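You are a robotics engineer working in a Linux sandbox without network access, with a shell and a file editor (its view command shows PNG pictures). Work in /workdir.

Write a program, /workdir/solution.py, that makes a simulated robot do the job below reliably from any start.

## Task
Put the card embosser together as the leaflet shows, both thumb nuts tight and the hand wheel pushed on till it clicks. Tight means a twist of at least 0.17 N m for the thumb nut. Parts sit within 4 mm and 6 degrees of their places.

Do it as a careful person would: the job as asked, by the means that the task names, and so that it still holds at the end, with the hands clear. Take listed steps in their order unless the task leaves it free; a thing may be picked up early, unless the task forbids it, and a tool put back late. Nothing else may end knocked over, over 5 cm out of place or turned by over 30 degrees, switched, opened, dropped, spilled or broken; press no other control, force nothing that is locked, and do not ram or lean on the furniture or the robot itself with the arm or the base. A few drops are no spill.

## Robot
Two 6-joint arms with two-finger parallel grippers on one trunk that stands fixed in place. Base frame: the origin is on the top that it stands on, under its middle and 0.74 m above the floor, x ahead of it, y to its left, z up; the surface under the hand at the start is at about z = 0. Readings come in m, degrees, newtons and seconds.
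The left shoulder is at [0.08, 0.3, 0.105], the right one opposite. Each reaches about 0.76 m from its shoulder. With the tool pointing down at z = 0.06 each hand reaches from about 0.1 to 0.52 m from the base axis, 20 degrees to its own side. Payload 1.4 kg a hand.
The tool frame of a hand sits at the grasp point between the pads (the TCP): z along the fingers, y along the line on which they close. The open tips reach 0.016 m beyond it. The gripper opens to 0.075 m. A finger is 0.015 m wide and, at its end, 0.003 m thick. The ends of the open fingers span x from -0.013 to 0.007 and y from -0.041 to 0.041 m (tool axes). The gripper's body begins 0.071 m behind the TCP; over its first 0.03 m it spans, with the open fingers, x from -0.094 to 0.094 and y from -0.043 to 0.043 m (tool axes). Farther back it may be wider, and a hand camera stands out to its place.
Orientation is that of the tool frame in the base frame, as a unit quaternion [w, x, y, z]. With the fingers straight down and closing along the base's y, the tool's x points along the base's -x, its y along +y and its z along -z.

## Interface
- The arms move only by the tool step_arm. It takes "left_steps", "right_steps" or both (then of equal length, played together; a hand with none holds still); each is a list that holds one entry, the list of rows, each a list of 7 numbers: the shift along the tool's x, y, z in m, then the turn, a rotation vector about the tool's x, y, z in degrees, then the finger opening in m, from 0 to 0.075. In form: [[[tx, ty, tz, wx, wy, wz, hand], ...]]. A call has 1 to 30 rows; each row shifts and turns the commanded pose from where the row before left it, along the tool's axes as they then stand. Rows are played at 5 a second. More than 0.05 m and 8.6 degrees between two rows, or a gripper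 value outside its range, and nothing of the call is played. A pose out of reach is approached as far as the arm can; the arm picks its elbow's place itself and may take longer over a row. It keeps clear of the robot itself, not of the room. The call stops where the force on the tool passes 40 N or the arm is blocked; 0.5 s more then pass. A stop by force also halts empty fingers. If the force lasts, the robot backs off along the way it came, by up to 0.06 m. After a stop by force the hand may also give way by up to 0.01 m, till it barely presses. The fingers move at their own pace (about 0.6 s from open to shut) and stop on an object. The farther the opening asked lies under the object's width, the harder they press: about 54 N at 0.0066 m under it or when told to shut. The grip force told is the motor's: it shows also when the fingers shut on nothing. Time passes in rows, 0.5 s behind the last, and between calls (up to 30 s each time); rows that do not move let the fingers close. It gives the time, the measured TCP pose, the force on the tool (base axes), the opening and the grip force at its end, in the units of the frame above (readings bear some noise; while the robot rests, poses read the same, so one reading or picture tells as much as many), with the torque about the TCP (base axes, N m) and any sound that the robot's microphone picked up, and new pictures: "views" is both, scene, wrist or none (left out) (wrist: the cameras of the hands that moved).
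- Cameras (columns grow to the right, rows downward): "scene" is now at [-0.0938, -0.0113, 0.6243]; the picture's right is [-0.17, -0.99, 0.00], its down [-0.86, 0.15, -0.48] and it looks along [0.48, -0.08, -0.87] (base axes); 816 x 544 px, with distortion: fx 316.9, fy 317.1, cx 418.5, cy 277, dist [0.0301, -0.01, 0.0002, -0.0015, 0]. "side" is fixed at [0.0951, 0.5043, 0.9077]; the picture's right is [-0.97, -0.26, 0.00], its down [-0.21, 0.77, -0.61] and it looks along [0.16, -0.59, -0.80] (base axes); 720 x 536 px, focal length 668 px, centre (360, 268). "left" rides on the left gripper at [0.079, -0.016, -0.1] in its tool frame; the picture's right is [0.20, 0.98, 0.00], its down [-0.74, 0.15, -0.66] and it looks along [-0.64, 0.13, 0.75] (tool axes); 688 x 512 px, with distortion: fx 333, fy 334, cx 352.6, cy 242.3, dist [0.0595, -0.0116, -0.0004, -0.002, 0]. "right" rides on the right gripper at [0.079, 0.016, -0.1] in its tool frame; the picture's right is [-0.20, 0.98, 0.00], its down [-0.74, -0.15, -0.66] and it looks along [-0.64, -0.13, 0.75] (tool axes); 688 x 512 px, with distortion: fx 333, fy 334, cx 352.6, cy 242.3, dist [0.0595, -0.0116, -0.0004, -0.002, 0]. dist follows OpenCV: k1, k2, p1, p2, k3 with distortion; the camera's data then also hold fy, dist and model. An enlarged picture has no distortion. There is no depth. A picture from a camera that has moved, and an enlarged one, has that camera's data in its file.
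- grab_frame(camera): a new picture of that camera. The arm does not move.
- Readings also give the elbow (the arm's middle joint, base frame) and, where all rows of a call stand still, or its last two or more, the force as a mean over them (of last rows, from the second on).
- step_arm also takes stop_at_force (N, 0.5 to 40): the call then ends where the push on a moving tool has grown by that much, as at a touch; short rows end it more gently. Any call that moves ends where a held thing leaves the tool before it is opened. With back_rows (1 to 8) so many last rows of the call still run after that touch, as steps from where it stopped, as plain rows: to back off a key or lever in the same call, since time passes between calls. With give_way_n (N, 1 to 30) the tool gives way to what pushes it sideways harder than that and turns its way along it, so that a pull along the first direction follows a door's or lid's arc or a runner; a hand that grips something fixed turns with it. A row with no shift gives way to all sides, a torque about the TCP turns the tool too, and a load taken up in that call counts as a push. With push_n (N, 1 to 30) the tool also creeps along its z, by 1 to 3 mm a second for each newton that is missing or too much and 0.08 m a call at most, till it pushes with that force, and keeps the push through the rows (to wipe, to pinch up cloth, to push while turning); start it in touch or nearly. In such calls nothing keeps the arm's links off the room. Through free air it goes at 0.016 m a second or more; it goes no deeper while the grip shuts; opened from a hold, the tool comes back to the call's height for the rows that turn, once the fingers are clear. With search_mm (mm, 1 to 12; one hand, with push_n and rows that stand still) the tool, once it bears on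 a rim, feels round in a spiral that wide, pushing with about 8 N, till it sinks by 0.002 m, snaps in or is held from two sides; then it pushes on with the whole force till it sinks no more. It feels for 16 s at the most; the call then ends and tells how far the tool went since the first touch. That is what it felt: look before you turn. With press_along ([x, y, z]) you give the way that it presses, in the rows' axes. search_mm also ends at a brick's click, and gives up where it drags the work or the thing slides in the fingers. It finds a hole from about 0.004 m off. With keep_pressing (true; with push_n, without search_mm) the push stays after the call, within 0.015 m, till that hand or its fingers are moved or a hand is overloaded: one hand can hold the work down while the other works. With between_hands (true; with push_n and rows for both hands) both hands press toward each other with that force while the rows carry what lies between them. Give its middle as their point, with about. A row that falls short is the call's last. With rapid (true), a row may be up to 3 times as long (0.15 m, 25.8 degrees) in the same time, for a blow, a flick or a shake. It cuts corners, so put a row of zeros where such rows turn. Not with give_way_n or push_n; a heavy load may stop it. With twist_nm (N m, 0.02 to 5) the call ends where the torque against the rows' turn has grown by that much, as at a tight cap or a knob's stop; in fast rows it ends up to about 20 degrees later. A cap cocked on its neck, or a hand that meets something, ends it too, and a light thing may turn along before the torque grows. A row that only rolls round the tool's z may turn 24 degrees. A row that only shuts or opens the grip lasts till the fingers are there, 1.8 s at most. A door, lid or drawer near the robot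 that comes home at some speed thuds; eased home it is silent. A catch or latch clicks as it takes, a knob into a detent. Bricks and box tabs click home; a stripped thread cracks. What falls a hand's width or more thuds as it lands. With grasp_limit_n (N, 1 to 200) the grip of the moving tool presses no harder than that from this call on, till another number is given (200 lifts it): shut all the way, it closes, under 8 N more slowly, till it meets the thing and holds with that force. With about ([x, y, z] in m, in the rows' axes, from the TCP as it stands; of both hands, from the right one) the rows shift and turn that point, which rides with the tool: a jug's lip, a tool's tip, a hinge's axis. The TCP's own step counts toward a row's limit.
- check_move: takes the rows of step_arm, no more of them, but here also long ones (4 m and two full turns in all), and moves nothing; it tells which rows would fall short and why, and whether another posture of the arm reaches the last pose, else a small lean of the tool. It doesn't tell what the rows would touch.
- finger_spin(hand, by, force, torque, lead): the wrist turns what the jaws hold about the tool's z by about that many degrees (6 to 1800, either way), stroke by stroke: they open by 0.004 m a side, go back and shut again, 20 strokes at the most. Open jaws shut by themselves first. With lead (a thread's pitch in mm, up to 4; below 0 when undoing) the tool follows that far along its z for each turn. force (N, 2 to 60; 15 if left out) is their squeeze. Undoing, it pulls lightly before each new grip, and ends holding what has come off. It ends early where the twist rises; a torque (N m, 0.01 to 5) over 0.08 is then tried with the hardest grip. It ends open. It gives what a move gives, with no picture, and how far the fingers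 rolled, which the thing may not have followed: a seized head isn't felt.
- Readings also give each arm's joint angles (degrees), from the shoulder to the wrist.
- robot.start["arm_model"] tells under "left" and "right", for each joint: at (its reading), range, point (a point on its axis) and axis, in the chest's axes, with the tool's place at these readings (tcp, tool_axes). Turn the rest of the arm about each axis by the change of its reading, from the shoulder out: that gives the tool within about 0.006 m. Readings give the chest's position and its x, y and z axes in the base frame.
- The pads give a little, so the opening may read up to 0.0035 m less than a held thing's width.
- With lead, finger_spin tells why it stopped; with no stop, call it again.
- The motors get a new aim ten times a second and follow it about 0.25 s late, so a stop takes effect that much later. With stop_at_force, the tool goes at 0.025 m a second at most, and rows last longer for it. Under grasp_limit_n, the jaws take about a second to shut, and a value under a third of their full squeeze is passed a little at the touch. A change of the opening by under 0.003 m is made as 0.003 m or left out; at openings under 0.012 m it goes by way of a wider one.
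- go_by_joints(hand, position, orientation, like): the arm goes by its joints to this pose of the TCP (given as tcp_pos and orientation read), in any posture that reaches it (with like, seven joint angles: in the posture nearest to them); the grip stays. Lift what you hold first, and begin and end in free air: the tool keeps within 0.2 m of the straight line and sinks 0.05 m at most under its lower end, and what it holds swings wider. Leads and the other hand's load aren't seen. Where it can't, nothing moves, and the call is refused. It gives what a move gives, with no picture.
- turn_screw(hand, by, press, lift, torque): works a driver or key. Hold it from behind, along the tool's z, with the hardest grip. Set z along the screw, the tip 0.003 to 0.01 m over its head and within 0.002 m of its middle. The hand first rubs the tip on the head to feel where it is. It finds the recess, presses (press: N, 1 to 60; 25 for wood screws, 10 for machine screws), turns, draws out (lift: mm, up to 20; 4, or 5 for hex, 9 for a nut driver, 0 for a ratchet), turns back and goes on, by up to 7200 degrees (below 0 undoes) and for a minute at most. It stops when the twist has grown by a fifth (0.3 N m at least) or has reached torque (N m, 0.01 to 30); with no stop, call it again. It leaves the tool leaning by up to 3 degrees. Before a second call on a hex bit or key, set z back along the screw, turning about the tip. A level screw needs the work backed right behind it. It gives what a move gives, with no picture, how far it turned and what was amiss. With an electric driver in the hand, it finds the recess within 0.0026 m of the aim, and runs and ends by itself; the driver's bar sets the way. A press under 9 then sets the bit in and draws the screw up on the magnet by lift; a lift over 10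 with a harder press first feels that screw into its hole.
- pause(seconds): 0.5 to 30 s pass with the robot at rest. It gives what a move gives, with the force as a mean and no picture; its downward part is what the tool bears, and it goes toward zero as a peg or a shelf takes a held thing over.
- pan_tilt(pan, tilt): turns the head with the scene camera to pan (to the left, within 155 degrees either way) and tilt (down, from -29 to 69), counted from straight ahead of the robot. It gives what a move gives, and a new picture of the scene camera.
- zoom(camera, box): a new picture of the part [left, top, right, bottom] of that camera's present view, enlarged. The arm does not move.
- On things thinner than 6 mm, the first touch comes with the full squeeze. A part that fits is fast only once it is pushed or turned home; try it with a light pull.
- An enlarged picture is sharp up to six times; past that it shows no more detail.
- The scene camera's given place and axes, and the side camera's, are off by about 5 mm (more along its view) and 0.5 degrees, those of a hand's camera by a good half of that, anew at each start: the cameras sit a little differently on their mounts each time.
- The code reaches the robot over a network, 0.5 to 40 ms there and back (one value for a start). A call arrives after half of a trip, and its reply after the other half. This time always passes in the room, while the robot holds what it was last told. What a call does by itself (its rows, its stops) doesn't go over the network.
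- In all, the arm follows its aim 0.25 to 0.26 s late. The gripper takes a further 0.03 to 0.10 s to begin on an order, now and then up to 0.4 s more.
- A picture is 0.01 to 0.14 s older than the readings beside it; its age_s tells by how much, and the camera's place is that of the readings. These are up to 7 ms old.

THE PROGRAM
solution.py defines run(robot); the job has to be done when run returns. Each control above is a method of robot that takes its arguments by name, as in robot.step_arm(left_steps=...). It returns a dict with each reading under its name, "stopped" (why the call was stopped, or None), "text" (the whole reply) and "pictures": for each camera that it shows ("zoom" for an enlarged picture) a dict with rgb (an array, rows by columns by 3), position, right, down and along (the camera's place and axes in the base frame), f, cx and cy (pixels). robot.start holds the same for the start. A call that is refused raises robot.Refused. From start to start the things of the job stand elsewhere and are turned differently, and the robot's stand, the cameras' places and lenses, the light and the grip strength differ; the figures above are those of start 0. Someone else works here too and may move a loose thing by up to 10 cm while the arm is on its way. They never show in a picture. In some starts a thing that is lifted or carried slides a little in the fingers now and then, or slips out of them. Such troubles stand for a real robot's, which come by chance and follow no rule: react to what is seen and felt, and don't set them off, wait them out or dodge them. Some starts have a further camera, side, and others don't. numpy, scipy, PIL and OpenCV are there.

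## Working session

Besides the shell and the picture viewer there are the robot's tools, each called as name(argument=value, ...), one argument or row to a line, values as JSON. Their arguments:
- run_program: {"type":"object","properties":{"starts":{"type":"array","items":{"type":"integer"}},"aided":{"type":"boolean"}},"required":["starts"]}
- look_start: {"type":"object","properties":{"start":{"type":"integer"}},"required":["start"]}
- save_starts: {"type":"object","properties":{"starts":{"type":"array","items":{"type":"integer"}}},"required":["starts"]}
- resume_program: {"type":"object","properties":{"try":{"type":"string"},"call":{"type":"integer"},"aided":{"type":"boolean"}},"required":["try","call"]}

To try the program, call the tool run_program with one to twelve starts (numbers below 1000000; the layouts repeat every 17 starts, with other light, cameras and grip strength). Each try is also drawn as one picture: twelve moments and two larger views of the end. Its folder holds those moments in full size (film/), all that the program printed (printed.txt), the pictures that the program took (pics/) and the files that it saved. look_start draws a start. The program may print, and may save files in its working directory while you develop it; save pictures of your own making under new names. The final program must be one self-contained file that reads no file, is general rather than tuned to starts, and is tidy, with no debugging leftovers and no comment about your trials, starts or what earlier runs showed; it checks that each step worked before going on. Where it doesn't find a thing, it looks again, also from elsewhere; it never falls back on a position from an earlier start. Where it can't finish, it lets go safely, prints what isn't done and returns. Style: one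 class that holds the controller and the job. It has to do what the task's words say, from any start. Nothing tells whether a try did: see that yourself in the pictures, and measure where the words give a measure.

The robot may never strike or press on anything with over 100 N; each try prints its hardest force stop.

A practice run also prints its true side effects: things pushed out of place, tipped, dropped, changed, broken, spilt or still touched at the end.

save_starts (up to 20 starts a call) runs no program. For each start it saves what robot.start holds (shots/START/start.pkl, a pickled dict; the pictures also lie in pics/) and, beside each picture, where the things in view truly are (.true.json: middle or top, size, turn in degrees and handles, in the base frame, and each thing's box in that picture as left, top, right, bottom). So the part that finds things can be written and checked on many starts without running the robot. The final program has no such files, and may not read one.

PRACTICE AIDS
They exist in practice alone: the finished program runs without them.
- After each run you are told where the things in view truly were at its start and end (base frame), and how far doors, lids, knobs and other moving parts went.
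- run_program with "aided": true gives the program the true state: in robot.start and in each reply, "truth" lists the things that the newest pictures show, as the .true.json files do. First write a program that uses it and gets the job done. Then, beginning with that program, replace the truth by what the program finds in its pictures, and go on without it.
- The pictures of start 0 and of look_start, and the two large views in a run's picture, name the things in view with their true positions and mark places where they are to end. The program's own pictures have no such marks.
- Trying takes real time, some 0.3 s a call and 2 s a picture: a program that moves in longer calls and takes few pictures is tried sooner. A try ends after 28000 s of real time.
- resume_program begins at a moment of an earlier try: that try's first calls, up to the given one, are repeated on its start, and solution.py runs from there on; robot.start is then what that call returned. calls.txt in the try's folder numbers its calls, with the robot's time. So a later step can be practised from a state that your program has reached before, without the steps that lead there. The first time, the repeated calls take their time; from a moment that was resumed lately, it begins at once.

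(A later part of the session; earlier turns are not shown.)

```bash
cd /workdir && sed -n 420,900p solution.py
```

```text
    motion = edge_motion(pic, model, found.pose, shown, normals)
    spread = 3 * np.linalg.inv(firmness + motion.T @ motion / len(motion) / 5 ** 2)
    steps = np.random.default_rng(0).multivariate_normal(np.zeros(6), spread, 150, method='eigh')
    steps[0] = 0
    pull = firmness @ difference(expected @ middle, found.pose @ middle)
    for width in (5, 4, 3, 2.5, 2, 1.5, 1.5):
        misses = offsets - (steps @ motion.T)[..., None]
        miss = np.take_along_axis(misses, np.abs(misses).argmin(2)[..., None], 2)[..., 0]
        weight = 1 / (1 + (miss / width) ** 2) ** 2
        weighed = motion.T * weight[:, None] / width ** 2
        steps += np.linalg.solve(weighed @ motion + firmness, weighed @ miss[..., None]
                                 + (pull - steps @ firmness)[..., None])[..., 0]
    scores = weight.mean(1)
    if scores.max() < scores[0] + 0.015:
        return found
    start = moved(found.pose @ middle, steps[scores.argmax()]) @ inverse(middle)
    other = fit(pic, model, start, firmness, blockers, expected, (2.5, 1.5, 1))
    if other.match > found.match + 0.015 and other.evidence > found.evidence:
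        return refit(pic, model, other, firmness, blockers, expected)
    return found


def surer(first, second):
    """The first of two fits, unless the second has far more to show for it."""
    return second if second and (not first or second.evidence > first.evidence + abs(first.evidence) / 4) else first


def painted(pic, kind):
    """Which pixels have the colour of that kind of thing."""
    if kind not in pic.maps:
        within = [((pic.tone > low) & (pic.tone < high)).all(2) for low, high in COLOURS[kind]]
        pic.maps[kind] = np.any(within, 0).astype(np.float32)
    return pic.maps[kind]


def colour_share(pic, kind, model, at, blockers=()):
    points = apply(at, model.inside)
    for blocker in blockers:
        points = points[~hidden(pic, points, *blocker)]
    pixels = project(pic, points)
    columns, rows = np.round(pixels[in_picture(pic, pixels)]).astype(int).T
    return painted(pic, kind)[rows, columns].mean() if len(rows) else 0.0


def windows(pic, kind, level, half):
    """Shrunk maps of edges in eight directions and of the kind's colour, as sliding windows."""
    def shrunk(image):
        return cv2.resize(image, None, fx=1 / level, fy=1 / level, interpolation=cv2.INTER_AREA)

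    if (kind, level, half) not in pic.maps:
        image = shrunk(np.sqrt(pic.image + 4) * 2)
        gx, gy = cv2.Sobel(image, -1, 1, 0), cv2.Sobel(image, -1, 0, 1)
        xx, xy, yy = (gx * gx).sum(2), (gx * gy).sum(2), (gy * gy).sum(2)
        maps = [np.clip((np.cos(a) * (xx - yy) + 2 * np.sin(a) * xy) / (xx + yy + 9), 0, 1) ** 2
                * np.minimum((xx + yy) / 100, 1) ** 0.25 for a in np.arange(8) * np.pi / 4]
        maps.append(shrunk(painted(pic, kind)) if kind else np.ones_like(xx))
        maps = np.pad(np.float32(maps), ((0, 0), (half, half + 2), (half, half + 2)))
        pic.maps[kind, level, half] = sliding_window_view(maps, (2 * half + 1,) * 2, axis=(1, 2))
    return pic.maps[kind, level, half]


def slide(pic, kind, model, at, reach, blockers=(), level=2, across=Z):
    """The best shift of the model by up to reach pixels, square to across, and its score."""
    shown, share = visible(pic, model, at, blockers)
    inside = project(pic, apply(at, model.inside))
    inside = inside[in_picture(pic, inside)]
    if len(shown) < 12 or (kind and not len(inside)):
        return Record(pose=at, score=0.0, share=0.0)
    pixels, normals = edge_pixels(pic, model, at, shown[::max(1, len(shown) // 200)])
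    half = int(reach / level) + 1
    maps = windows(pic, kind, level, half)
    direction = np.round(np.arctan2(normals[:, 1], normals[:, 0]) * 8 / np.pi).astype(int) % 8
    weight = (np.bincount(direction, minlength=8) + 8.0)[direction] ** -0.5
    columns, rows = ((pixels + 0.5) // level).astype(int).T
    score = np.tensordot(weight / weight.sum(), maps[direction, rows, columns], 1)
    if kind:
        columns, rows = ((inside + 0.5) // level).astype(int).T
        score *= 0.25 + 0.75 * maps[8, rows, columns].mean(0)
    steps = np.linspace(-1, 1, 2 * half + 1)
    score *= 1 - 0.05 * (steps[:, None] ** 2 + steps ** 2)
    row, column = np.unravel_index(score.argmax(), score.shape)
    spot, eye = apply(at, model.points[shown]).mean(0), pic.eye[:3, 3]
    way = ray(pic, project(pic, spot) + level * (np.array([column, row]) - half))
    step = eye + way * ((spot - eye) @ across) / (way @ across) - spot
    return Record(pose=pose(place=step) @ at, score=score[row, column], share=share)


# ---------------------------------------------------------------- the arm

JOINTS = [0, 1, 3, 4, 5, 6]
STIFFNESS = np.array([80, 80, 80, 10, 10, 10])  # N m per radian
MOST_SAG = 1.5 * DEG
SHAKE = np.array([1, 1, -1, 1, 1, 1])  # joints that swing like this hardly move the tool
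TIP = 15.7  # from the TCP to the fingers' ends
OPEN = 0.075


def arm_of(start, hand):
    """The arm's chain and state. offset leads from joint readings to true angles, sag from
    a command to the readings at rest. goal holds the readings wanted, and aim the commanded
    pose, which is known only roughly while the arm is adrift."""
    model, chest = start['arm_model'][hand], np.array(start['chest position'])
    shot = start['pictures'][hand]
    w, x, y, z = start[hand + '_orientation']
    read = pose(Rotation.from_quat([x, y, z, w]).as_matrix(), start[hand + '_tcp_pos'])
    camera = Rotation.from_matrix(np.c_[shot['right'], shot['down'], shot['along']]).as_matrix()
    return Record(
        hand=hand, zero=np.array(model['at'])[JOINTS] * DEG, limits=np.array(model['range'])[JOINTS].T * DEG,
        points=np.array(model['point'])[JOINTS] + chest, axes=unit(np.array(model['axis'])[JOINTS]),
        home=pose(Rotation.from_matrix(np.transpose(model['tool_axes'])).as_matrix(), model['tcp'] + chest),
        mount=inverse(read) @ pose(camera, shot['position']),
        lens=Record(f=shot['f'], centre=np.array([shot['cx'], shot['cy']]), size=np.array(shot['rgb'].shape[1::-1])),
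        offset=np.zeros(6), sag=np.zeros(6), goal=np.array(start[hand + '_joint angles'])[JOINTS] * DEG,
        aim=read, adrift=True, opening=OPEN)


def chain(arm, angles):
    """The tool's pose and its Jacobian."""
    axes, place, hinges = np.eye(3), np.zeros(3), []
    for axis, point, angle in zip(arm.axes, arm.points, angles - arm.zero):
        hinges.append((axes @ axis, axes @ point + place))
        axes = axes @ rotation(axis * angle)
        place = hinges[-1][1] - axes @ point
    tool = pose(axes, place) @ arm.home
    along, through = np.array(hinges).transpose(1, 0, 2)
    return tool, np.vstack([np.cross(along, tool[:3, 3] - through).T, along.T])


def tool_at(arm, readings):
    return chain(arm, readings + arm.offset)[0]


def elbow_and_motor(arm, readings):
    """The poses of the elbow and of the wrist's motor, which stands out along its z."""
    link = np.eye(4)
    for index, angle in enumerate((readings + arm.offset - arm.zero)[:4]):
        link = link @ turn(arm.axes[index], angle / DEG, arm.points[index])
        if index == 1:
            elbow = pose(place=apply(link, arm.points[2]))
    return elbow, link @ pose(np.c_[arm.axes[3], np.cross(arm.axes[3], arm.axes[4]), -arm.axes[4]], arm.points[4])


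def readings_for(arm, target):
    """The joint readings at which the tool truly has this pose, or None."""
    x, y = target[:2, 3] - arm.points[0][:2]
    angles = arm.zero.copy()
    angles[0] = np.arctan2(y, x)
    angles[5] = (angles[0] - np.arctan2(-target[0, 1], target[1, 1]) + np.pi) % (2 * np.pi) - np.pi
    for _ in range(25):
        tool, jacobian = chain(arm, angles)
        error = difference(target, tool)
        if np.abs(error).max() < 1e-5:
            return angles - arm.offset
        step = np.linalg.solve(jacobian.T @ jacobian + 1e-6 * np.eye(6), jacobian.T @ error)
        angles += step * min(1, 0.5 / np.abs(step).max())
    return None


def friction(readings):
    """The lag at which each joint starts to slide. The shoulder's grows as the arm reaches out."""
    shoulder = np.maximum(np.asarray(readings) * np.eye(6)[1], -15 * DEG)
    return np.array([0.5, 0.88, 1.2, 0.95, 1.0, 0.72]) * DEG + 0.015 * shoulder


def bend(arm, readings, point, force):
    """How far each joint's command has to lead it for the tool to press with a force at a point."""
    tool, jacobian = chain(arm, readings + arm.offset)
    return np.r_[force, np.cross(point - tool[:3, 3], force)] @ jacobian / STIFFNESS


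def slack(arm, readings):
    """Degrees between the joints and their limits, beyond what shaking them takes."""
    if readings is None:
        return -99.0
    return min((readings - arm.limits[0]).min(), (arm.limits[1] - readings).min()) / DEG - 2.5


def raised(arm, tool, height):
    """Readings for the tool at another height, leaning outward as far as the wrist needs."""
    tool = pose(tool[:3, :3], [*tool[:2, 3], height])
    hinge = unit(np.cross(tool[:3, 3] - arm.points[0], Z))
    for lean in range(0, 60, 3):
        readings = readings_for(arm, turn(hinge, lean, tool[:3, 3]) @ tool)
        if readings is not None:
            readings[5] = np.clip(readings[5], arm.limits[0, 5] + 2.6 * DEG, arm.limits[1, 5] - 2.6 * DEG)
        if slack(arm, readings) > 0:
            return readings
    return None


def between(arm, start, end, stride=0.025, swing=7.0):
    """Readings in even steps from start, which is left out, to end."""
    step = difference(tool_at(arm, end), tool_at(arm, start))
    count = max(norm(step[:3]) / stride, norm(step[3:]) / DEG / swing, np.abs(end - start).max() / DEG / swing)
    return list(np.linspace(start, end, int(count) + 2)[1:])


def grasp(yaw, tilt, anchor, depth):
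    """A tool pose from above whose fingers reach depth past the anchor."""
    return shift(anchor) @ turn(Z, yaw) @ turn(Y, 180 - tilt) @ shift(0, 0, depth - TIP)


# ---------------------------------------------------------------- the parts

def part_kind(width, spread, entry, play, grips, twins, short=0.0, way=Z, hover=22, spare=(), tumbles=(), steady=(0,)):
    """Sizes in mm. width lies between the fingers and spread is their opening before and after
    the grip. The part first meets the frame entry from its seat, along way, may then be off by
    play (along the frame's axes), and is let go short of the seat. twins are the turns that leave
    it looking the same. The spare grips, and those with a narrow opening for tight places, serve
    only to move it to a better place or to right it. tumbles are the other ways in which it can
    lie. It falls back into each way of lying, the upright one first, from steady degrees."""
    def ranked(*groups):
        return sorted([Record(tool=tool, cost=cost + extra, spread=opening * MM) for options, opening, extra in groups
                       for tool, cost in options], key=lambda grip: grip.cost)

    return Record(width=width * MM, spread=np.array(spread) * MM, entry=entry, way=way, short=short, hover=hover,
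                  play=np.array(play) * MM, twins=twins, grips=ranked((grips, spread[0], 0)),
                  spare=ranked((spare, spread[0], 0), (grips, width + 9, 3), (spare, width + 9, 1)),
                  lies=[np.eye(4), *tumbles], steady=steady)


def across(height, depth, places, yaws=(90,)):
    return [(grasp(yaw, tilt, (0, y, height), depth), abs(tilt - 10) / 12 + abs(y - places[0]) / 10)
            for yaw in yaws for tilt in range(-10, 31, 5) for y in places]


def upright(height, depth):
    return [(grasp(0, tilt, (0, 0, height), depth), abs(tilt - 10) / 12) for tilt in range(-25, 31, 5)]


def all_round(anchor, depth, closings):
    """Grips from every side that close along the y axis of one of the given turns."""
    return [(shift(anchor) @ closing @ grasp(0, tilt, (0, 0, 0), depth), 3 + abs((tilt + 45) % 90 - 45) / 90)
            for closing in closings for tilt in range(0, 360, 5)]


def block_kind(height, entry, depth):
    middle = np.array([0, 0, height / 2])
    return part_kind(19.4, (38, 30), entry, (1, 0.3, 9), upright(height - depth, depth),
                     HALF_TURNS + [turn(axis, 180, middle * MM) for axis in (X, Y)], 3,
                     spare=all_round(middle, 1.5, [np.eye(4), turn(Z, 90), turn(X, 90)]),
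                     tumbles=[turn(Y, 90), turn(X, 90)], steady=(22, 22, 22))


HALF_TURNS = [turn(Z, 0), turn(Z, 180)]
ROLLS = [turn(Y, angle) for angle in (0, 10, -10)]
KINDS = {
    'feed table': part_kind(46, (66, 56), 8, (1, 1, 9), across(46.5, 9, (0, -10)), HALF_TURNS,
                            spare=all_round((0, 41.5, 24), 5, [turn(axis, a) for axis in (X, Z) for a in (90, -90)]),
                            tumbles=[turn(X, 90), turn(Y, 90), turn(X, 180)], steady=(12, 12, 12, 25)),
    'rubber roller': part_kind(32, (50, 42), 62, (1.5, 1.5, 9), across(0, 8, (0, -8, -16, 8), (90, -90)), ROLLS),
    'bearing block': block_kind(20, 50, 4.5),
    'fluted roller': part_kind(32, (50, 44), 30, (1.5, 1.5, 9), across(0, 8, (0, -8)),
                               [roll @ half for roll in ROLLS for half in HALF_TURNS]),
    'pressure block': block_kind(18, 18, 4),
    'bridge plate': part_kind(52, (72, 66), 19, (0.6, 0.6, 9), across(4, 6, (-18, -10)), HALF_TURNS),
    'thumb nut': part_kind(24, (42, 36), 11.5, (0.5, 0.5, 9), upright(9.5, 4),
                           [turn(Z, angle) for angle in sorted(range(-180, 180, 15), key=abs)], 3,
                           spare=all_round((0, 0, 7.5), 1, [np.eye(4)]),
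                           tumbles=[turn(Z, -90) @ turn(Y, 90), turn(Y, 180)], steady=(28, 9, 28)),
    'hand wheel': part_kind(51, (70, 64), 18, (1.2, 9, 1.6),
                            [(grasp(90, tilt, (0, y, 0), 8), abs(tilt + 10) / 8 + y / 5)
                             for tilt in range(-37, 3, 3) for y in (0, 3)]
                            + [(grasp(-90, tilt, (0, 0, 0), 8), 2) for tilt in range(0, 25, 8)],
                            [turn(Y, angle) for angle in (0, 10, -10, 20, -20, 30, -30, -40, -46, -52, -58,
                                                          *range(60, 300, 30))],
                            way=Y, hover=14, spare=all_round((0, 0, 0), 3, [turn(Z, 90), turn(Z, -90)]),
                            tumbles=[turn(X, 90), turn(X, -90)], steady=(8, 25, 25)),
}

# The leaflet's steps: each part and its seat in the frame.
STEPS = [
    ('feed table', (-54, 0, 12)),
    ('rubber roller', (0, 0, 44)),
    ('bearing block', (0, -60, 50)), ('bearing block', (0, 60, 50)),
    ('fluted roller', (0, 0, 76)),
    ('pressure block', (0, -60, 82)), ('pressure block', (0, 60, 82)),
    ('bridge plate', (0, 0, 100)),
    ('thumb nut', (-17, -60, 108)), ('thumb nut', (17, 60, 108)),
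    ('hand wheel', (0, 81, 44)),
]
SPOTS = [(-145, -35), (-135, -55), (-160, -10), (-145, 20)]  # bare table before the frame
PERCHES = list(product((-60, -20, 20), (-60, -20, 20, 60), (8, 56, 96)))  # where a part can rest on the frame
VIEWS = [(-30, -180, -75), (-50, -290, -75), (60, -230, -20), (-110, -250, -60), (-20, -230, 60), (-90, -60, -50),
         (10, -60, 130), (10, 0, 130), (-30, 140, -45), (-150, 140, 10), (10, 140, 90)]  # place and the hand's yaw
ALOFT = np.array([10, 80, 80, 90]) * DEG  # shoulder, elbow and wrist hold the hand out in open space
TWISTS = [(32, 0.25)] * 2 + [(45, 0.8)] * 2  # grip in N and torque in N m for a nut's last strokes
PUSH = 30  # newtons that the wheel may need
LEAST_EASE = -1.5  # that the soft arm can make up for
GOES = 14  # at fitting one part
LANDMARKS = ('feed table', 'bridge plate')
KNURLED = ('thumb nut', 'hand wheel')


def thing(kind, pieces, seat=(0, 0, 0)):
    """A thing and what is known of it. A round one has its axis as spin."""
    spin = {'rubber roller': Y, 'fluted roller': Y, 'hand wheel': Y, 'thumb nut': Z}.get(kind, np.zeros(3))
    return Record(kind=kind, model=shape(pieces, rough=0.7 if kind in KNURLED else 0.4), coarse=shape(pieces, 3),
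                  seat=shift(seat), spin=spin, pose=None, grip=None, fitted=None, lay=None, gauged=None,
                  twin=np.eye(4), votes=0.0)


def small(item):
    return item.model.radius < 0.04


def bottom(item, at):
    return apply(at, item.coarse.probes)[:, 2].min()


def likest(part, at, like):
    """Of the poses in which the part looks much the same as at one, the nearest to another."""
    twins = HALF_TURNS if part.kind in MARKS else KINDS[part.kind].twins
    at = max((at @ twin for twin in twins), key=lambda twin: (twin * like)[:3, :3].sum())
    return at @ turn(part.spin, rotation_vector(inverse(at) @ like) @ part.spin / DEG)


def levelled(item, at):
    """The pose in which a thing would rest on a level top, if that is near the given one."""
    up = unit(at[2, :3] * (1, 0, 1)) if item.spin[1] and abs(at[2, 1]) < 0.7 else at[2, :3].round()
    tilt = np.cross(at[:3, :3] @ up, Z)
    return moved(at, np.r_[0, 0, 0, tilt]) if norm(tilt) < (0.25 if small(item) else 0.11) else at


def resting(item, attitude):
    """The attitude, shifted so that the thing stands on the origin with its middle above it."""
    return pose(place=-np.r_[apply(attitude, item.model.middle)[:2], bottom(item, attitude)]) @ attitude


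def attitudes_of(part, any_way):
    """The ways in which a part may lie: as it was laid out, or else also tumbled or propped up."""
    lies = KINDS[part.kind].lies if any_way else [np.eye(4)]
    leans = [np.eye(4)] + [turn(axis, 25) for axis in (X, Y) if small(part) and any_way]
    span, attitudes = 180 if len(lies) > 1 or part.kind == 'rubber roller' else 90, []
    for attitude in [resting(part, lean @ lie) for lie in lies for lean in leans]:
        yaws = [0] if abs(attitude[2, :3] @ part.spin) > 0.99 else range(-span, span, 15 if small(part) else 6)
        attitudes += [shift(0, 0, height) @ turn(Z, yaw) @ attitude for yaw in yaws
                      for height in ((13, 2) if part.kind == 'bridge plate' else (4,))]
    return attitudes


def area(step):
    """A grid of spots on the table."""
    return np.array(list(product(np.arange(0.12, 0.56, step), np.arange(-0.48, 0.2, step), [0])))


def room_pieces():
    """What the hand keeps clear of, from the frame: table, leaflets and the wall at the right."""
    return [box(-600, 600, -700, 700, -60, -2), box(-600, 600, -700, -429, 0, 600),
            prism([(0, 158), (0, 500), (400, 500), (400, 460)], -500, 700, axis=1)]


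class Assembly:
    """Controls the robot and does the job. LookupError tells that the held part is gone from
    the fingers, RuntimeError that a step can't be done."""

    def __init__(self, robot):
        self.robot, self.reply = robot, robot.start
        self.arm = arm_of(robot.start, 'right')
        self.frame = thing('frame', frame_pieces())
        self.parts = [thing(kind, part_pieces(kind), seat) for kind, seat in STEPS]
        self.room = shape(room_pieces(), 200)
        self.columns = shape([lathe((49, 0), (49, 260), at=self.arm.points[1][:2] / MM, n=12),
                              lathe((55, 0), (55, 600), n=12)], 20)
        self.bulges = [shape([lathe((93, 0), (93, 1))], 30), shape([lathe((38, 0), (38, 62), n=16)], 20),
                       shape([box(70, 110, -5, 37, -128, -94)], 10)]
        self.built, self.site = self.frame, None
        self.hands, self.white, self.held, self.clicked = {}, None, None, False
        self.attempt, self.mishaps = None, []

    # ------------------------------------------------------------ moving

    def readings(self):
        """The joint readings, sharpened by the finer reading of the TCP."""
        rounded = np.array(self.reply[self.arm.hand + '_joint angles'])[JOINTS] * DEG
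        tool, jacobian = chain(self.arm, rounded)
        lever = jacobian[:3]
        miss = self.reply[self.arm.hand + '_tcp_pos'] - tool[:3, 3]
        return rounded + lever.T @ np.linalg.solve(lever @ lever.T + 0.02 * np.eye(3), miss)

    def tool(self):
        return tool_at(self.arm, self.readings())

    def play(self, path, extra=0.0, **options):
        """Sends the joints along a path of wanted readings, with extra angles on top.
        False if the torque or the arm's reach has ended it early."""
        arm = self.arm
        rows = []
        for command in np.clip(np.array(path) + extra - arm.sag, arm.limits[0] + DEG, arm.limits[1] - DEG):
            aim = chain(arm, command)[0]
            whole = difference(aim, arm.aim)
            for left in range(int(max(norm(whole[:3]) / 0.048, norm(whole[3:]) / DEG / 8.4)) + 1, 0, -1):
                step = inverse(arm.aim) @ moved(arm.aim, difference(aim, arm.aim) / left)
                row = np.r_[step[:3, 3].round(4), (rotation_vector(step) / DEG).round(2)]
                arm.aim = arm.aim @ pose(rotation(row[3:] * DEG), row[:3])
                rows.append([*row.tolist(), float(arm.opening)])
        arm.goal = path[-1]
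        for first in range(0, len(rows), 30):
            self.reply = self.robot.step_arm(**{arm.hand + '_steps': [rows[first:first + 30]]}, **options)
            text, stopped = self.reply['text'], self.reply['stopped']
            self.clicked |= 'snap' in text or 'click' in text
            bumped = 'leant on' in text or (stopped and 'left the tool' not in text and 'twist_nm' not in options)
            cut_short = bumped or stopped or 'as far as the arm can' in text
            lost = self.held and ('left the tool' in text or not self.holding(self.held))
            if cut_short or lost:
                arm.goal = self.readings()
            if cut_short:
                arm.aim, arm.adrift = chain(arm, arm.goal)[0], True
            if lost:
                raise LookupError(f'the {self.held.kind} has left the fingers')
            if bumped:
                raise RuntimeError('the arm has run into something')
            if cut_short:
                return False
        return True

    def moor(self):
        """Sets the commanded pose anew, by a move of the joints, if it is no longer known."""
        arm = self.arm
        if arm.adrift:
            aim = chain(arm, arm.goal)[0]
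            try:
                self.reply = self.robot.go_by_joints(
                    hand=arm.hand, position=aim[:3, 3].tolist(), like=np.insert(arm.goal / DEG, 2, 0).tolist(),
                    orientation=np.roll(Rotation.from_matrix(aim[:3, :3]).as_quat(), 1).tolist())
            except self.robot.Refused as refusal:
                return
            arm.aim, arm.sag, arm.empty_sag, arm.adrift = aim, np.zeros(6), np.zeros(6), False

    def follow(self, path, extra=0.0, **options):
        """Plays a path, leading each moving joint by what friction holds it back."""
        path = np.array(path)
        speed = np.diff(np.vstack([self.arm.goal, path]), axis=0)
        total = np.abs(speed).sum(0)
        lead = friction(path) * 0.85 * np.sign(speed) * np.minimum(total / (0.6 * DEG), 1)
        return self.play(path, lead + extra, **options)

    def glide(self, target, stride=0.008):
        """Moves the tool along a straight line."""
        start = tool_at(self.arm, self.arm.goal)
        step = difference(target, start)
        count = int(max(norm(step[:3]) / stride, norm(step[3:]) / DEG / 4)) + 1
        path = [readings_for(self.arm, moved(start, step * (i + 1) / count)) for i in range(count)]
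        if min(slack(self.arm, readings) for readings in path) < -1.5:
            raise RuntimeError('the way is out of reach')
        self.follow(path)

    def shake(self, goal, extra=0.0):
        """Shakes the joints out of their friction, ever more gently, so that they rest on goal."""
        swings = np.repeat(np.linspace(1.3, 0.55, 14) * (-1) ** np.arange(14), 2)
        self.play([goal] * 30, extra + np.outer(np.r_[swings, 0, 0], SHAKE * friction(goal)))

    def settle(self, goal=None):
        """Brings the free arm to rest on goal, and learns how it sags there. More than any load
        explains means that the robot has cut commands short, to keep clear of itself."""
        goal = self.arm.goal if goal is None else goal
        self.moor()
        self.shake(goal)
        sag = self.arm.sag + 0.7 * (self.readings() - goal)
        self.arm.sag = np.clip(sag, -MOST_SAG, MOST_SAG)
        self.arm.adrift |= np.abs(sag).max() > MOST_SAG

    def set_fingers(self, opening, limit=200):
        self.arm.opening = min(opening, OPEN)
        rows = [[0.0] * 6 + [self.arm.opening]] * 2
        self.reply = self.robot.step_arm(**{self.arm.hand + '_steps': [rows]}, grasp_limit_n=limit)

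    def at_height(self, tool, height):
        """Readings for the tool at a height, drawn outward as far as the elbow and the camera need."""
        outward = unit((tool[:3, 3] - self.arm.points[0]) * (1, 1, 0))
        options = []
        for way in range(0, 80, 8):
            readings = raised(self.arm, shift(outward * way) @ tool, height)
            if readings is not None:
                options.append((self.room_gap(readings, self.arm.opening) - 0.1 * way * MM, way, readings))
                if options[-1][0] > -0.1 * way * MM or options[-1][0] < options[0][0]:
                    break
        return max(options)[2] if options else None

    def ladder(self, readings, height, stride=0.02):
        """Readings from these up to a height."""
```

```bash
cd /workdir && sed -n 900,1370p solution.py
```

```text
        """Readings from these up to a height."""
        tool = tool_at(self.arm, readings)
        heights = np.linspace(tool[2, 3], height, int((height - tool[2, 3]) / stride + 0.9) + 1)[1:]
        return [readings] + [self.at_height(tool, z) for z in heights]

    def rise(self, millimetres):
        path = self.ladder(self.arm.goal, tool_at(self.arm, self.arm.goal)[2, 3] + millimetres * MM, 0.008)
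        self.follow([readings for readings in path if readings is not None])

    def route(self, start, end):
        """Readings that lead from start to end over whatever stands in between, or None."""
        arm = self.arm

        def gaps(path):
            return np.min([(self.clearance(step, arm.opening), self.room_gap(step, arm.opening)) for step in path], 0)

        need = np.minimum((0.018, 0.006), gaps([start, end]) - 0.002)
        low = max(tool_at(arm, readings)[2, 3] for readings in (start, end))
        best = Record(margin=-np.inf, stops=None)
        for height in np.arange(low, max(low, 0.26) + 0.01, 0.02):
            up, down = self.ladder(start, height), self.ladder(end, height)
            if any(readings is None for readings in up + down):
                continue
            over = between(arm, up[-1], down[-1])
            if len(over) <= 3 or min(self.lowest(readings) for readings in over) > 0.07:
                gap = gaps(over)
                if (gap > np.minimum(need, 0) - 0.002).all() and (gap - need).min() > best.margin:
                    best = Record(margin=(gap - need).min(), stops=up + down[::-1])
                if best.margin > 0:
                    break
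        return best.stops

    def travel(self, target):
        """Takes the tool to the readings target: directly, or else by way of open space."""
        if target is None:
            raise RuntimeError('the way is out of reach')
        self.moor()
        start = self.arm.goal
        aloft = [np.r_[end[0], ALOFT, end[5]] for end in (start, target)]
        for ends in ([start, target], [start, aloft[1], target], [start, *aloft, target]):
            legs = [self.route(a, b) for a, b in zip(ends, ends[1:])]
            if all(legs):
                stops = sum(legs, [])
                return self.follow([step for a, b in zip(stops, stops[1:]) for step in between(self.arm, a, b)])
        raise RuntimeError('there is no clear way')

    def hover(self, tool, millimetres=0):
        self.travel(self.at_height(tool, tool[2, 3] + millimetres * MM))

    # ------------------------------------------------------------ room to move

    def hand(self, opening):
        key = round(opening / MM)
        if key not in self.hands:
            self.hands[key] = shape(hand_pieces(key * MM), 3)
        return self.hands[key]

    def standing(self, *without):
        """The models and poses of the things whose places are known."""
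        return [(item.coarse, item.pose) for item in [self.frame] + self.parts
                if item.pose is not None and all(item is not other for other in (self.held, *without))]

    def landmarks(self):
        return [part for part in self.parts if part.kind in LANDMARKS and part.fitted is not None]

    def carried(self, tool, opening):
        load = [(self.held.coarse, tool @ self.held.grip)] if self.held else []
        return [(self.hand(opening), tool)] + load

    def lowest(self, readings):
        movers = self.carried(tool_at(self.arm, readings), self.arm.opening)
        return min(apply(at, model.probes)[:, 2].min() for model, at in movers)

    def clearance(self, readings, opening, loaded=True, without=None):
        """The gap that the hand and its load leave to the frame and the parts."""
        return least_gap(self.carried(tool_at(self.arm, readings), opening)[:1 + loaded], self.standing(without))

    def room_gap(self, readings, opening, loaded=True):
        """The gap that the arm and its load leave to the room and to the robot's columns."""
        gap = least_gap(self.carried(chain(self.arm, readings)[0], opening)[:1 + loaded], [(self.columns, np.eye(4))])
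        if self.site is None:
            return gap
        tool = tool_at(self.arm, readings)
        movers = self.carried(tool, opening)[:1 + loaded]
        movers += zip(self.bulges, [*elbow_and_motor(self.arm, readings), tool])
        return min(gap, least_gap(movers, [(self.room, self.site)]))

    def ease(self, tools, opening, without=None):
        """How comfortably the empty hand takes these poses, in degrees or mm to spare.
        Poses like those that have led to trouble count less."""
        if apply(tools[0], self.hand(opening).probes)[:, 2].min() < -0.004:
            return -99.0
        postures = [readings_for(self.arm, tool) for tool in tools]
        least = min(4.0, *[slack(self.arm, readings) for readings in postures])
        for readings in postures:
            if least > -8:
                least = min(least, self.room_gap(readings, opening, False) / MM / 2,
                            self.clearance(readings, opening, False, without) / MM)
        return least - 1.2 * sum(near(tools[0], failed, 15, 9) for failed in self.mishaps)

    # ------------------------------------------------------------ seeing

    def look(self, points=None):
        """A picture from the wrist camera, enlarged to take in the points."""
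        lens = self.arm.lens
        middle, half = lens.size / 2, lens.size / 2
        lens.eye = self.tool() @ self.arm.mount
        if points is not None:
            pixels = np.clip(project(lens, np.array(points)), 0, lens.size)
            half = half * np.clip((np.ptp(pixels, axis=0) / lens.size).max() * 1.1, 0.25, 1)
            middle = np.clip((pixels.min(0) + pixels.max(0)) / 2, half, lens.size - half)
        corners = np.r_[middle - half, middle + half].round().astype(int).tolist()
        shot = self.robot.zoom(camera=self.arm.hand, box=corners)['pictures']['zoom']
        return picture(shot, lens.eye, self.white)

    def around(self, item, margin):
        """Points that span a thing and a margin in mm round it."""
        at = item.pose if item is not self.held else self.tool() @ item.grip
        return (apply(at, item.coarse.probes)[:, None] + STAR * margin * MM).reshape(-1, 3)

    def blockers(self, item):
        """What may hide a thing from the camera."""
        hand = self.carried(self.tool(), self.reply[self.arm.hand + '_opening'])
        own = [self.frame, *self.landmarks()] if item is self.built else [item]
        return hand[:1 if item is self.held else 2] + self.standing(*own)

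    def measure(self, pic, item, at, firmness, reach=12, across=Z, expected=None):
        """Fits a thing that should lie within reach mm of a pose. None if it isn't there."""
        blockers = self.blockers(item)
        pixels = reach * MM * pic.f / norm(apply(at, item.model.middle) - pic.eye[:3, 3])
        colour = item.kind if item.kind != 'frame' else None
        guess = slide(pic, colour, item.model, at, pixels, blockers, 2 if pixels < 50 else 4, across).pose
        starts = [at, guess] + [guess @ shift(0, y, 0) for y in (-4, 4) if item.kind.endswith('roller')]
        starts += [expected @ shift(0, 0, z) for z in (-8, -4, 4, 8) if expected is not None]
        spin = np.r_[0, 0, 0, at[:3, :3] @ item.spin]
        terms = firmness + 1e7 * np.outer(spin, spin), blockers, at if expected is None else expected
        best = max((fit(pic, item.model, start, *terms) for start in starts), key=lambda found: found.evidence)
        best = refit(pic, item.model, best, *terms)
        best.colour = colour_share(pic, item.kind, item.model, best.pose, blockers)
        tinted = best.colour > (0.25 if best.match > 0.75 else 0.5)
        return best if best.match > 0.6 and (tinted or not colour or item is self.held) else None

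    def check_ends(self, pic, part):
        """Turns a part's pose round if the mark of its left end has shown more at the other one."""
        if part.kind in MARKS and part.pose is not None:
            mark, turned = shape(MARKS[part.kind], 0.5), part.pose @ turn(Z, 180)
            blockers = self.blockers(part) + [(part.coarse, part.pose) for _ in mark.solids]
            facing = abs(unit(apply(inverse(part.pose), pic.eye[:3, 3]))[1])
            plainness = np.clip(3 * (facing - 0.25), 0, 1) if part.kind == 'hand wheel' else 1
            for side, at in ((1, part.pose), (-1, turned)):
                found = fit(pic, mark, at, belief(1, 0.1), blockers, widths=(2.5, 1.5, 1))
                part.votes += side * plainness * found.share * (found.match - 0.45)
            if part.votes < -0.03:
                part.pose, part.votes = turned, -part.votes

    def search(self, pic, item, attitudes, spots, step=0.04):
        """Looks for a thing that stands near one of some spots, which lie step apart."""
        blockers, closely = self.blockers(item), len(spots) == 1
        colour = cv2.integral(painted(pic, item.kind))
        guesses = []
        for spot in spots:
            middle = spot + apply(attitudes[0], item.model.middle)
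            pixel, scale = project(pic, middle), pic.f / norm(middle - pic.eye[:3, 3])
            (left, top), (right, foot) = np.clip(
                [pixel - step * scale, pixel + step * scale], 0, pic.size).astype(int)
            tinted = colour[foot, right] - colour[top, right] - colour[foot, left] + colour[top, left]
            if in_picture(pic, pixel) and tinted > (0.01 * scale) ** 2:
                reach, level = 16 * np.ceil(0.65 * step * scale / 16), 2 if small(item) and not closely else 4
                guesses += [slide(pic, item.kind, item.coarse, pose(place=spot) @ attitude, reach, blockers[:1], level)
                            for attitude in attitudes]
        guesses.sort(key=lambda guess: -guess.score * min(guess.share + 0.3, 1))
        likely = (guess for guess in guesses if guess.share > 0.4 and self.vacant(pic, item, guess.pose))
        firmness = belief(10, 10) if closely else belief((10, 10, 4), (2, 2, 8))
        fits = [self.measure(pic, item, guess.pose, firmness, 4) for guess in islice(likely, 16 if closely else 8)]
        fits = [found for found in fits if found and min(found.match, found.colour) > 0.7 and found.share > 0.45
                and self.vacant(pic, item, found.pose)]
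        return max(fits, key=lambda found: found.evidence, default=None)

    def vacant(self, pic, item, at):
        """Whether a thing could lie there: in the room, not within another, and not just in front
        of another of its colour, which would then be what the picture shows."""
        if self.frame.pose is None:
            return True
        x, y, _ = apply(inverse(self.site) @ at, item.model.middle)
        behind = apply(at, item.model.inside)
        behind += unit(behind - pic.eye[:3, 3]) * 0.025
        return (x < 0.16 and y > -0.435 and least_gap([(item.coarse, at)], self.standing(item), 0) > -0.0035
                and all(hidden(pic, behind, other.coarse, other.pose).mean() < 0.5 for other in self.parts
                        if other is not item and other.pose is not None and COLOURS[other.kind] == COLOURS[item.kind]))

    def view_of(self, point, yaw, height=0.17):
        """Readings from which the camera has the point well in view."""
        hinge = unit(np.cross(point - self.arm.points[0], Z))
        sight = self.arm.mount[:3, :3] @ (0, -0.36, 1)
        for lean in range(0, 60, 3):
            axes = (turn(hinge, lean) @ turn(Z, yaw) @ turn(Y, 180))[:3, :3]
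            eye, way = axes @ self.arm.mount[:3, 3], axes @ sight
            tool = pose(axes, point - eye - way * (point[2] - eye[2] - height) / way[2])
            readings = readings_for(self.arm, tool)
            if slack(self.arm, readings) > 0 and min(self.clearance(readings, self.arm.opening),
                                                     self.room_gap(readings, self.arm.opening)) > 0.008:
                return readings
        return None

    def see_frame(self, pic, reach=10, firmness=belief(3, 0.7)):
        """Brings the frame's pose, and that of the parts in it, up to date."""
        found = self.measure(pic, self.built, self.frame.pose, firmness, reach, pic.eye[:3, 2], self.site)
        if found:
            self.frame.pose = found.pose
            for part in self.parts:
                if part.fitted is not None:
                    part.pose = found.pose @ part.fitted
        return found

    def view_frame(self):
        self.arm.opening = 0.0
        self.travel(self.view_of(apply(self.site, np.array([-25, 0, 45]) * MM), -40, 0.16))

    def take_landmark(self, part):
        """Measures a fitted part well, so that it can stand in for the frame where that is hidden."""
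        self.view_frame()
        pic = self.look()
        for _ in range(3):
            self.built = thing('frame', frame_pieces() + [
                placed(piece, other.fitted) for other in self.landmarks() for piece in part_pieces(other.kind)])
            self.see_frame(pic)
            found = self.measure(pic, part, part.pose, belief((2, 2, 0.02), (0.01, 0.01, 2), self.frame.pose), 3)
            if found:
                part.fitted = inverse(self.frame.pose) @ found.pose

    def see_stud(self, nut):
        """Finds just where the nut's stud stands, since the bridge plate has play on it."""
        stud = shape([lathe((3, 0.5), (3, 10.5), (2, 11.5), n=16)], 0.4)
        pic = self.look(apply(self.seated(nut), STAR * 0.04))
        self.see_frame(pic)
        at = self.frame.pose @ nut.seat
        found = fit(pic, stud, at, belief((1, 1, 0.02), 0.01, at), self.blockers(self.frame), widths=(3, 2, 1.5, 1))
        if found.match > 0.6 and near(found.pose, at, 2, 1):
            nut.seat = inverse(self.frame.pose) @ found.pose

    # ------------------------------------------------------------ getting to know the place

    def park_left_arm(self):
        """Takes the idle hand up and aside, out of the right arm's way."""
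        w, x, y, z = self.reply['left_orientation']
        step = Rotation.from_quat([x, y, z, w]).inv().apply([-0.012, 0.02, 0.008])
        self.reply = self.robot.step_arm(left_steps=[[[*step.tolist(), 0, 0, 0, OPEN]] * 5])

    def align_camera(self, pic):
        """Finds how the camera really sits, from where the fingers show."""
        outline, tool = finger_outline(self.reply[self.arm.hand + '_opening']), self.tool()
        guess = slide(pic, None, outline, tool, 24, across=pic.eye[:3, 2])
        found = fit(pic, outline, guess.pose, belief(5, 0.15), expected=tool)
        return inverse(found.pose) @ pic.eye if found.match > 0.85 else None

    def find_frame(self):
        for point, yaw in (((0.33, -0.04, 0.03), -60), ((0.36, -0.08, 0.03), 10), ((0.33, 0.06, 0.03), 40),
                           ((0.33, -0.2, 0.03), -60)):
            self.travel(self.view_of(np.array(point), yaw, 0.2))
            pic = self.look()
            self.white = pic.white
            found = self.search(pic, self.frame, [turn(Z, angle) for angle in (0, -7, 7, -14, 14)], area(0.05), 0.05)
            if found:
                self.frame.pose = self.site = found.pose
                return
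        raise RuntimeError("the frame isn't to be seen")

    def calibrate(self):
        """Views the frame, which stands level on the table, from several sides, and works out
        the camera's mount and the errors of the joint readings from that."""
        arm, views, mounts = self.arm, [], []
        for x, y, yaw, height in ((30, -20, -55, 0.17), (30, 50, 0, 0.2), (-30, 20, 100, 0.17), (-50, -50, 50, 0.17),
                                  (-10, -60, -10, 0.17)):
            target = self.view_of(apply(self.frame.pose, np.array([x, y, 40]) * MM), yaw, height)
            if target is None:
                continue
            self.travel(target)
            pic = self.look()
            mounts.append(self.align_camera(pic))
            if self.see_frame(pic, 25, belief(15, 5)):
                views.append((self.readings(), inverse(self.frame.pose) @ pic.eye))
        mounts = [difference(mount, arm.mount) for mount in mounts if mount is not None]
        if len(views) < 2 or not mounts:
            raise RuntimeError("the camera can't be calibrated")
        arm.mount = moved(arm.mount, np.median(mounts, axis=0))
        start = pose(place=self.frame.pose[:3, 3] * (1, 1, 0))

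        def misses(x):
            frame = moved(start, np.r_[x[6:9], 0, 0, x[9]])
            errors = [difference(frame @ eye, chain(arm, readings + x[:6])[0] @ arm.mount) for readings, eye in views]
            return np.r_[(errors / np.repeat([1.2 * MM, 0.3 * DEG], 3)).ravel(),
                         x[:6] / (np.array([1, 1, 1, 1.5, 2, 3]) * DEG), x[8] / MM]

        x = least_squares(misses, np.zeros(10), x_scale=0.01).x
        arm.offset = x[:6]
        self.frame.pose = self.site = moved(start, np.r_[x[6:9], 0, 0, x[9]])

    def views(self, places):
        """Gives a picture of each of these places that the camera can get to."""
        self.set_fingers(0.0)
        for x, y, yaw in places:
            target = self.view_of(apply(self.site, np.array([x, y, 15]) * MM), yaw)
            if target is not None:
                self.travel(target)
                yield self.look()

    def perches(self):
        """Spots on the frame and on the flat parts, where a dropped part can come to rest."""
        tops = [np.r_[apply(part.pose, Y * y)[:2], apply(part.pose, part.coarse.probes)[:, 2].max() - 0.004]
                for part in self.parts if part.kind in LANDMARKS and part.pose is not None for y in (-0.05, 0, 0.05)]
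        return np.vstack([apply(self.site, np.array(PERCHES) * MM), *tops])

    def spot(self, pic, part, any_way):
        """Looks for a part all over a picture. One that may lie any way may also lie on something."""
        spots = np.vstack([area(0.04), self.perches()]) if any_way else area(0.04)
        found = self.search(pic, part, attitudes_of(part, any_way), spots)
        part.pose, part.votes = found and levelled(part, found.pose), 0.0
        self.check_ends(pic, part)
        return found

    def survey(self):
        """Looks over the work area, view by view, until all parts are found."""
        for pic in self.views(VIEWS):
            for part in sorted(self.parts, key=lambda part: -part.model.radius):
                if part.pose is None:
                    self.spot(pic, part, False)
            if all(part.pose is not None for part in self.parts):
                return

    def sightings(self, part):
        """Gives the finds of a part that has gone astray: in or on its seat, if it has been carried,
        and then all over the work area, beginning where the hand is."""
        here = apply(inverse(self.site), self.tool()[:3, 3])[:2] / MM
        if part.lay is not None:
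            part.pose = mouth = self.seated(part, KINDS[part.kind].entry - 5)
            yield self.inspect(part)
            part.pose = mouth
            found = self.see_lying(part, 30, 8, doubt=True)
            yield found if found and found.match > 0.75 else None
        part.pose = None
        for pic in self.views(sorted(VIEWS, key=lambda view: norm(view[:2] - here))):
            yield self.spot(pic, part, True) and self.see_lying(part, 20, 8, doubt=True)
            part.pose = None

    def look_for(self, part):
        """Finds a part that has gone astray. A doubtful find counts only if there is no better one."""
        best = Record(match=0, pose=None, votes=0.0)
        for found in self.sightings(part):
            if found and (found.match > 0.87 or self.sits(part)):
                return
            if found and found.match > best.match:
                best = Record(match=found.match, pose=part.pose, votes=part.votes)
        part.pose, part.votes = best.pose, best.votes

    # ------------------------------------------------------------ choosing a grip

    def seated(self, part, back=0.0, twin=None):
        """The part's pose at its seat, or back mm before it."""
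        twin = part.twin if twin is None else twin
        return self.frame.pose @ shift(KINDS[part.kind].way * back) @ part.seat @ twin

    @staticmethod
    def easiest(options, ease_with):
        """The easiest of some options, of which the first are preferred, as (ease, option)."""
        best = (-99.0, None)
        for index, option in enumerate(options):
            cost = min(0.1 * index, 1.2)
            if best[0] < 3.5 - cost:
                best = max(best, (ease_with(option) - cost, option), key=lambda pair: pair[0])
        return best

    def ease_at(self, part, tool, opening):
        """How easily the hand comes down on a lying part, leaning no more than keeps it in view."""
        if tool[2, 2] > -np.cos(53 * DEG):
            return -99.0
        return self.ease([shift(0, 0, up) @ tool for up in (0, 14, 30)], opening, part)

    def ease_set_down(self, part, spot, lie, grip):
        """How easily the part is stood on a spot, in a way of lying or near enough to fall into it."""
        kind, others = KINDS[part.kind], self.standing(part) + [(self.columns, np.eye(4))]
        attitudes = [resting(part, kind.lies[lie] @ turn(grip[:3, 1], short))
                     for short in sorted({0, kind.steady[lie], -kind.steady[lie]}, key=abs)]

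        def ease_with(at):
            ease = self.ease_at(part, at @ grip, kind.spread[0])
            return ease if ease > -8 and least_gap([(part.coarse, at)], others) > 0.012 else -99.0

        return self.easiest([spot @ turn(Z, yaw) @ attitude for attitude in attitudes
                             for yaw in sorted(range(-180, 180, 30), key=abs)], ease_with)

    def ease_seated(self, part, grip):
        kind = KINDS[part.kind]

        def ease_with(twin):
            tools = [self.seated(part, back, twin) @ grip for back in (kind.entry + 12, kind.short, kind.entry / 2)]
            ease = self.ease(tools, kind.spread[1], part)
            if part.kind != 'hand wheel' or ease < -20:
                return ease
            goal, seat = readings_for(self.arm, tools[1]), self.seated(part)
            return min(ease, slack(self.arm, goal + bend(self.arm, goal, seat[:3, 3], -seat[:3, 1] * PUSH)) + 2)

        return self.easiest(kind.twins, ease_with)

    def choose_grip(self, part, at, ease_there, spare=()):
        """The grip that suits both the part lying at a pose and the place where it goes."""
        kind, best = KINDS[part.kind], Record(score=-99.0, ease=-99.0)
        for grip in [*kind.grips, *spare]:
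            if best.score >= 3.5 - grip.cost:
                break
            ease, twin = self.easiest(kind.twins, lambda twin: self.ease_at(part, at @ twin @ grip.tool, grip.spread))
            if ease > -8 and ease - grip.cost > best.score:
                onward, there = ease_there(grip.tool)
                if min(ease, onward) - grip.cost > best.score:
                    best = Record(score=min(ease, onward) - grip.cost, ease=min(ease, onward), tool=grip.tool,
                                  spread=grip.spread, twin=twin, there=there)
        return best

    # ------------------------------------------------------------ taking a part

    def measure_lying(self, pic, part, at, reach):
        """Fits a part as resting level, or as propped up if it may be and that matches far better."""
        firmness, level = belief((8, 8, 3), (1, 1, 8)), levelled(part, at)
        found = self.measure(pic, part, level, firmness, reach)
        return found if near(level, at, 1, 4) else surer(found, self.measure(pic, part, at, firmness, reach))

    def see_lying(self, part, margin, reach, doubt=False):
        """Measures a part where it should lie. In doubt, all other ways of lying are tried too."""
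        pic = self.look(self.around(part, margin))
        found = self.measure_lying(pic, part, part.pose, reach)
        if doubt or not found or found.match < 0.75:
            spot = np.r_[apply(part.pose, part.model.middle)[:2], max(bottom(part, part.pose) - 0.004, 0)]
            other = self.search(pic, part, attitudes_of(part, True), [spot], 0.025)
            found = surer(found, other and self.measure_lying(pic, part, likest(part, other.pose, part.pose), 3))
            part.votes *= bool(found) and near(found.pose, part.pose, 30, 40)
        part.pose = found and found.pose
        self.check_ends(pic, part)
        return found

    def see_grip(self, pic):
        """Finds how the held part lies in the fingers now."""
        part, tool = self.held, self.tool()
        firmness = belief((5, 1.5, 5), (3, 10, 3), tool)
        if part.gauged is not None:
            firmness = belief((3, 3, 0.02), 0.2, pic.eye)
        for swing in (0, 12, -12, 25, -25):
            at = tool @ turn(Y, swing, np.array([0, 0, 0.008])) @ part.grip
            found = self.measure(pic, part, at, firmness, 10, pic.eye[:3, 2])
            if found and found.match > 0.7:
                part.grip = inverse(tool) @ found.pose
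                return found
        return None

    def holding(self, part):
        width = KINDS[part.kind].width
        return width - 0.005 < self.reply[self.arm.hand + '_opening'] < width + 0.003

    def take(self, part, plan):
        """Grips the part as planned. False if it doesn't lie where it was seen."""
        kind = KINDS[part.kind]
        part.pose = planned = part.pose @ plan.twin
        self.attempt = part.pose @ plan.tool
        self.arm.opening = plan.spread
        self.hover(self.attempt, 50)
        if not self.see_lying(part, 25, 15, doubt=part.lay is not None):
            return False
        ease = self.ease([part.pose @ plan.tool], plan.spread, part)
        if not near(part.pose, planned, 12, 6) or ease < min(plan.ease, 2) - 1.5:
            return False
        self.glide(shift(0, 0, 30) @ part.pose @ plan.tool)
        if plan.spread < kind.spread[0]:
            self.settle()
```

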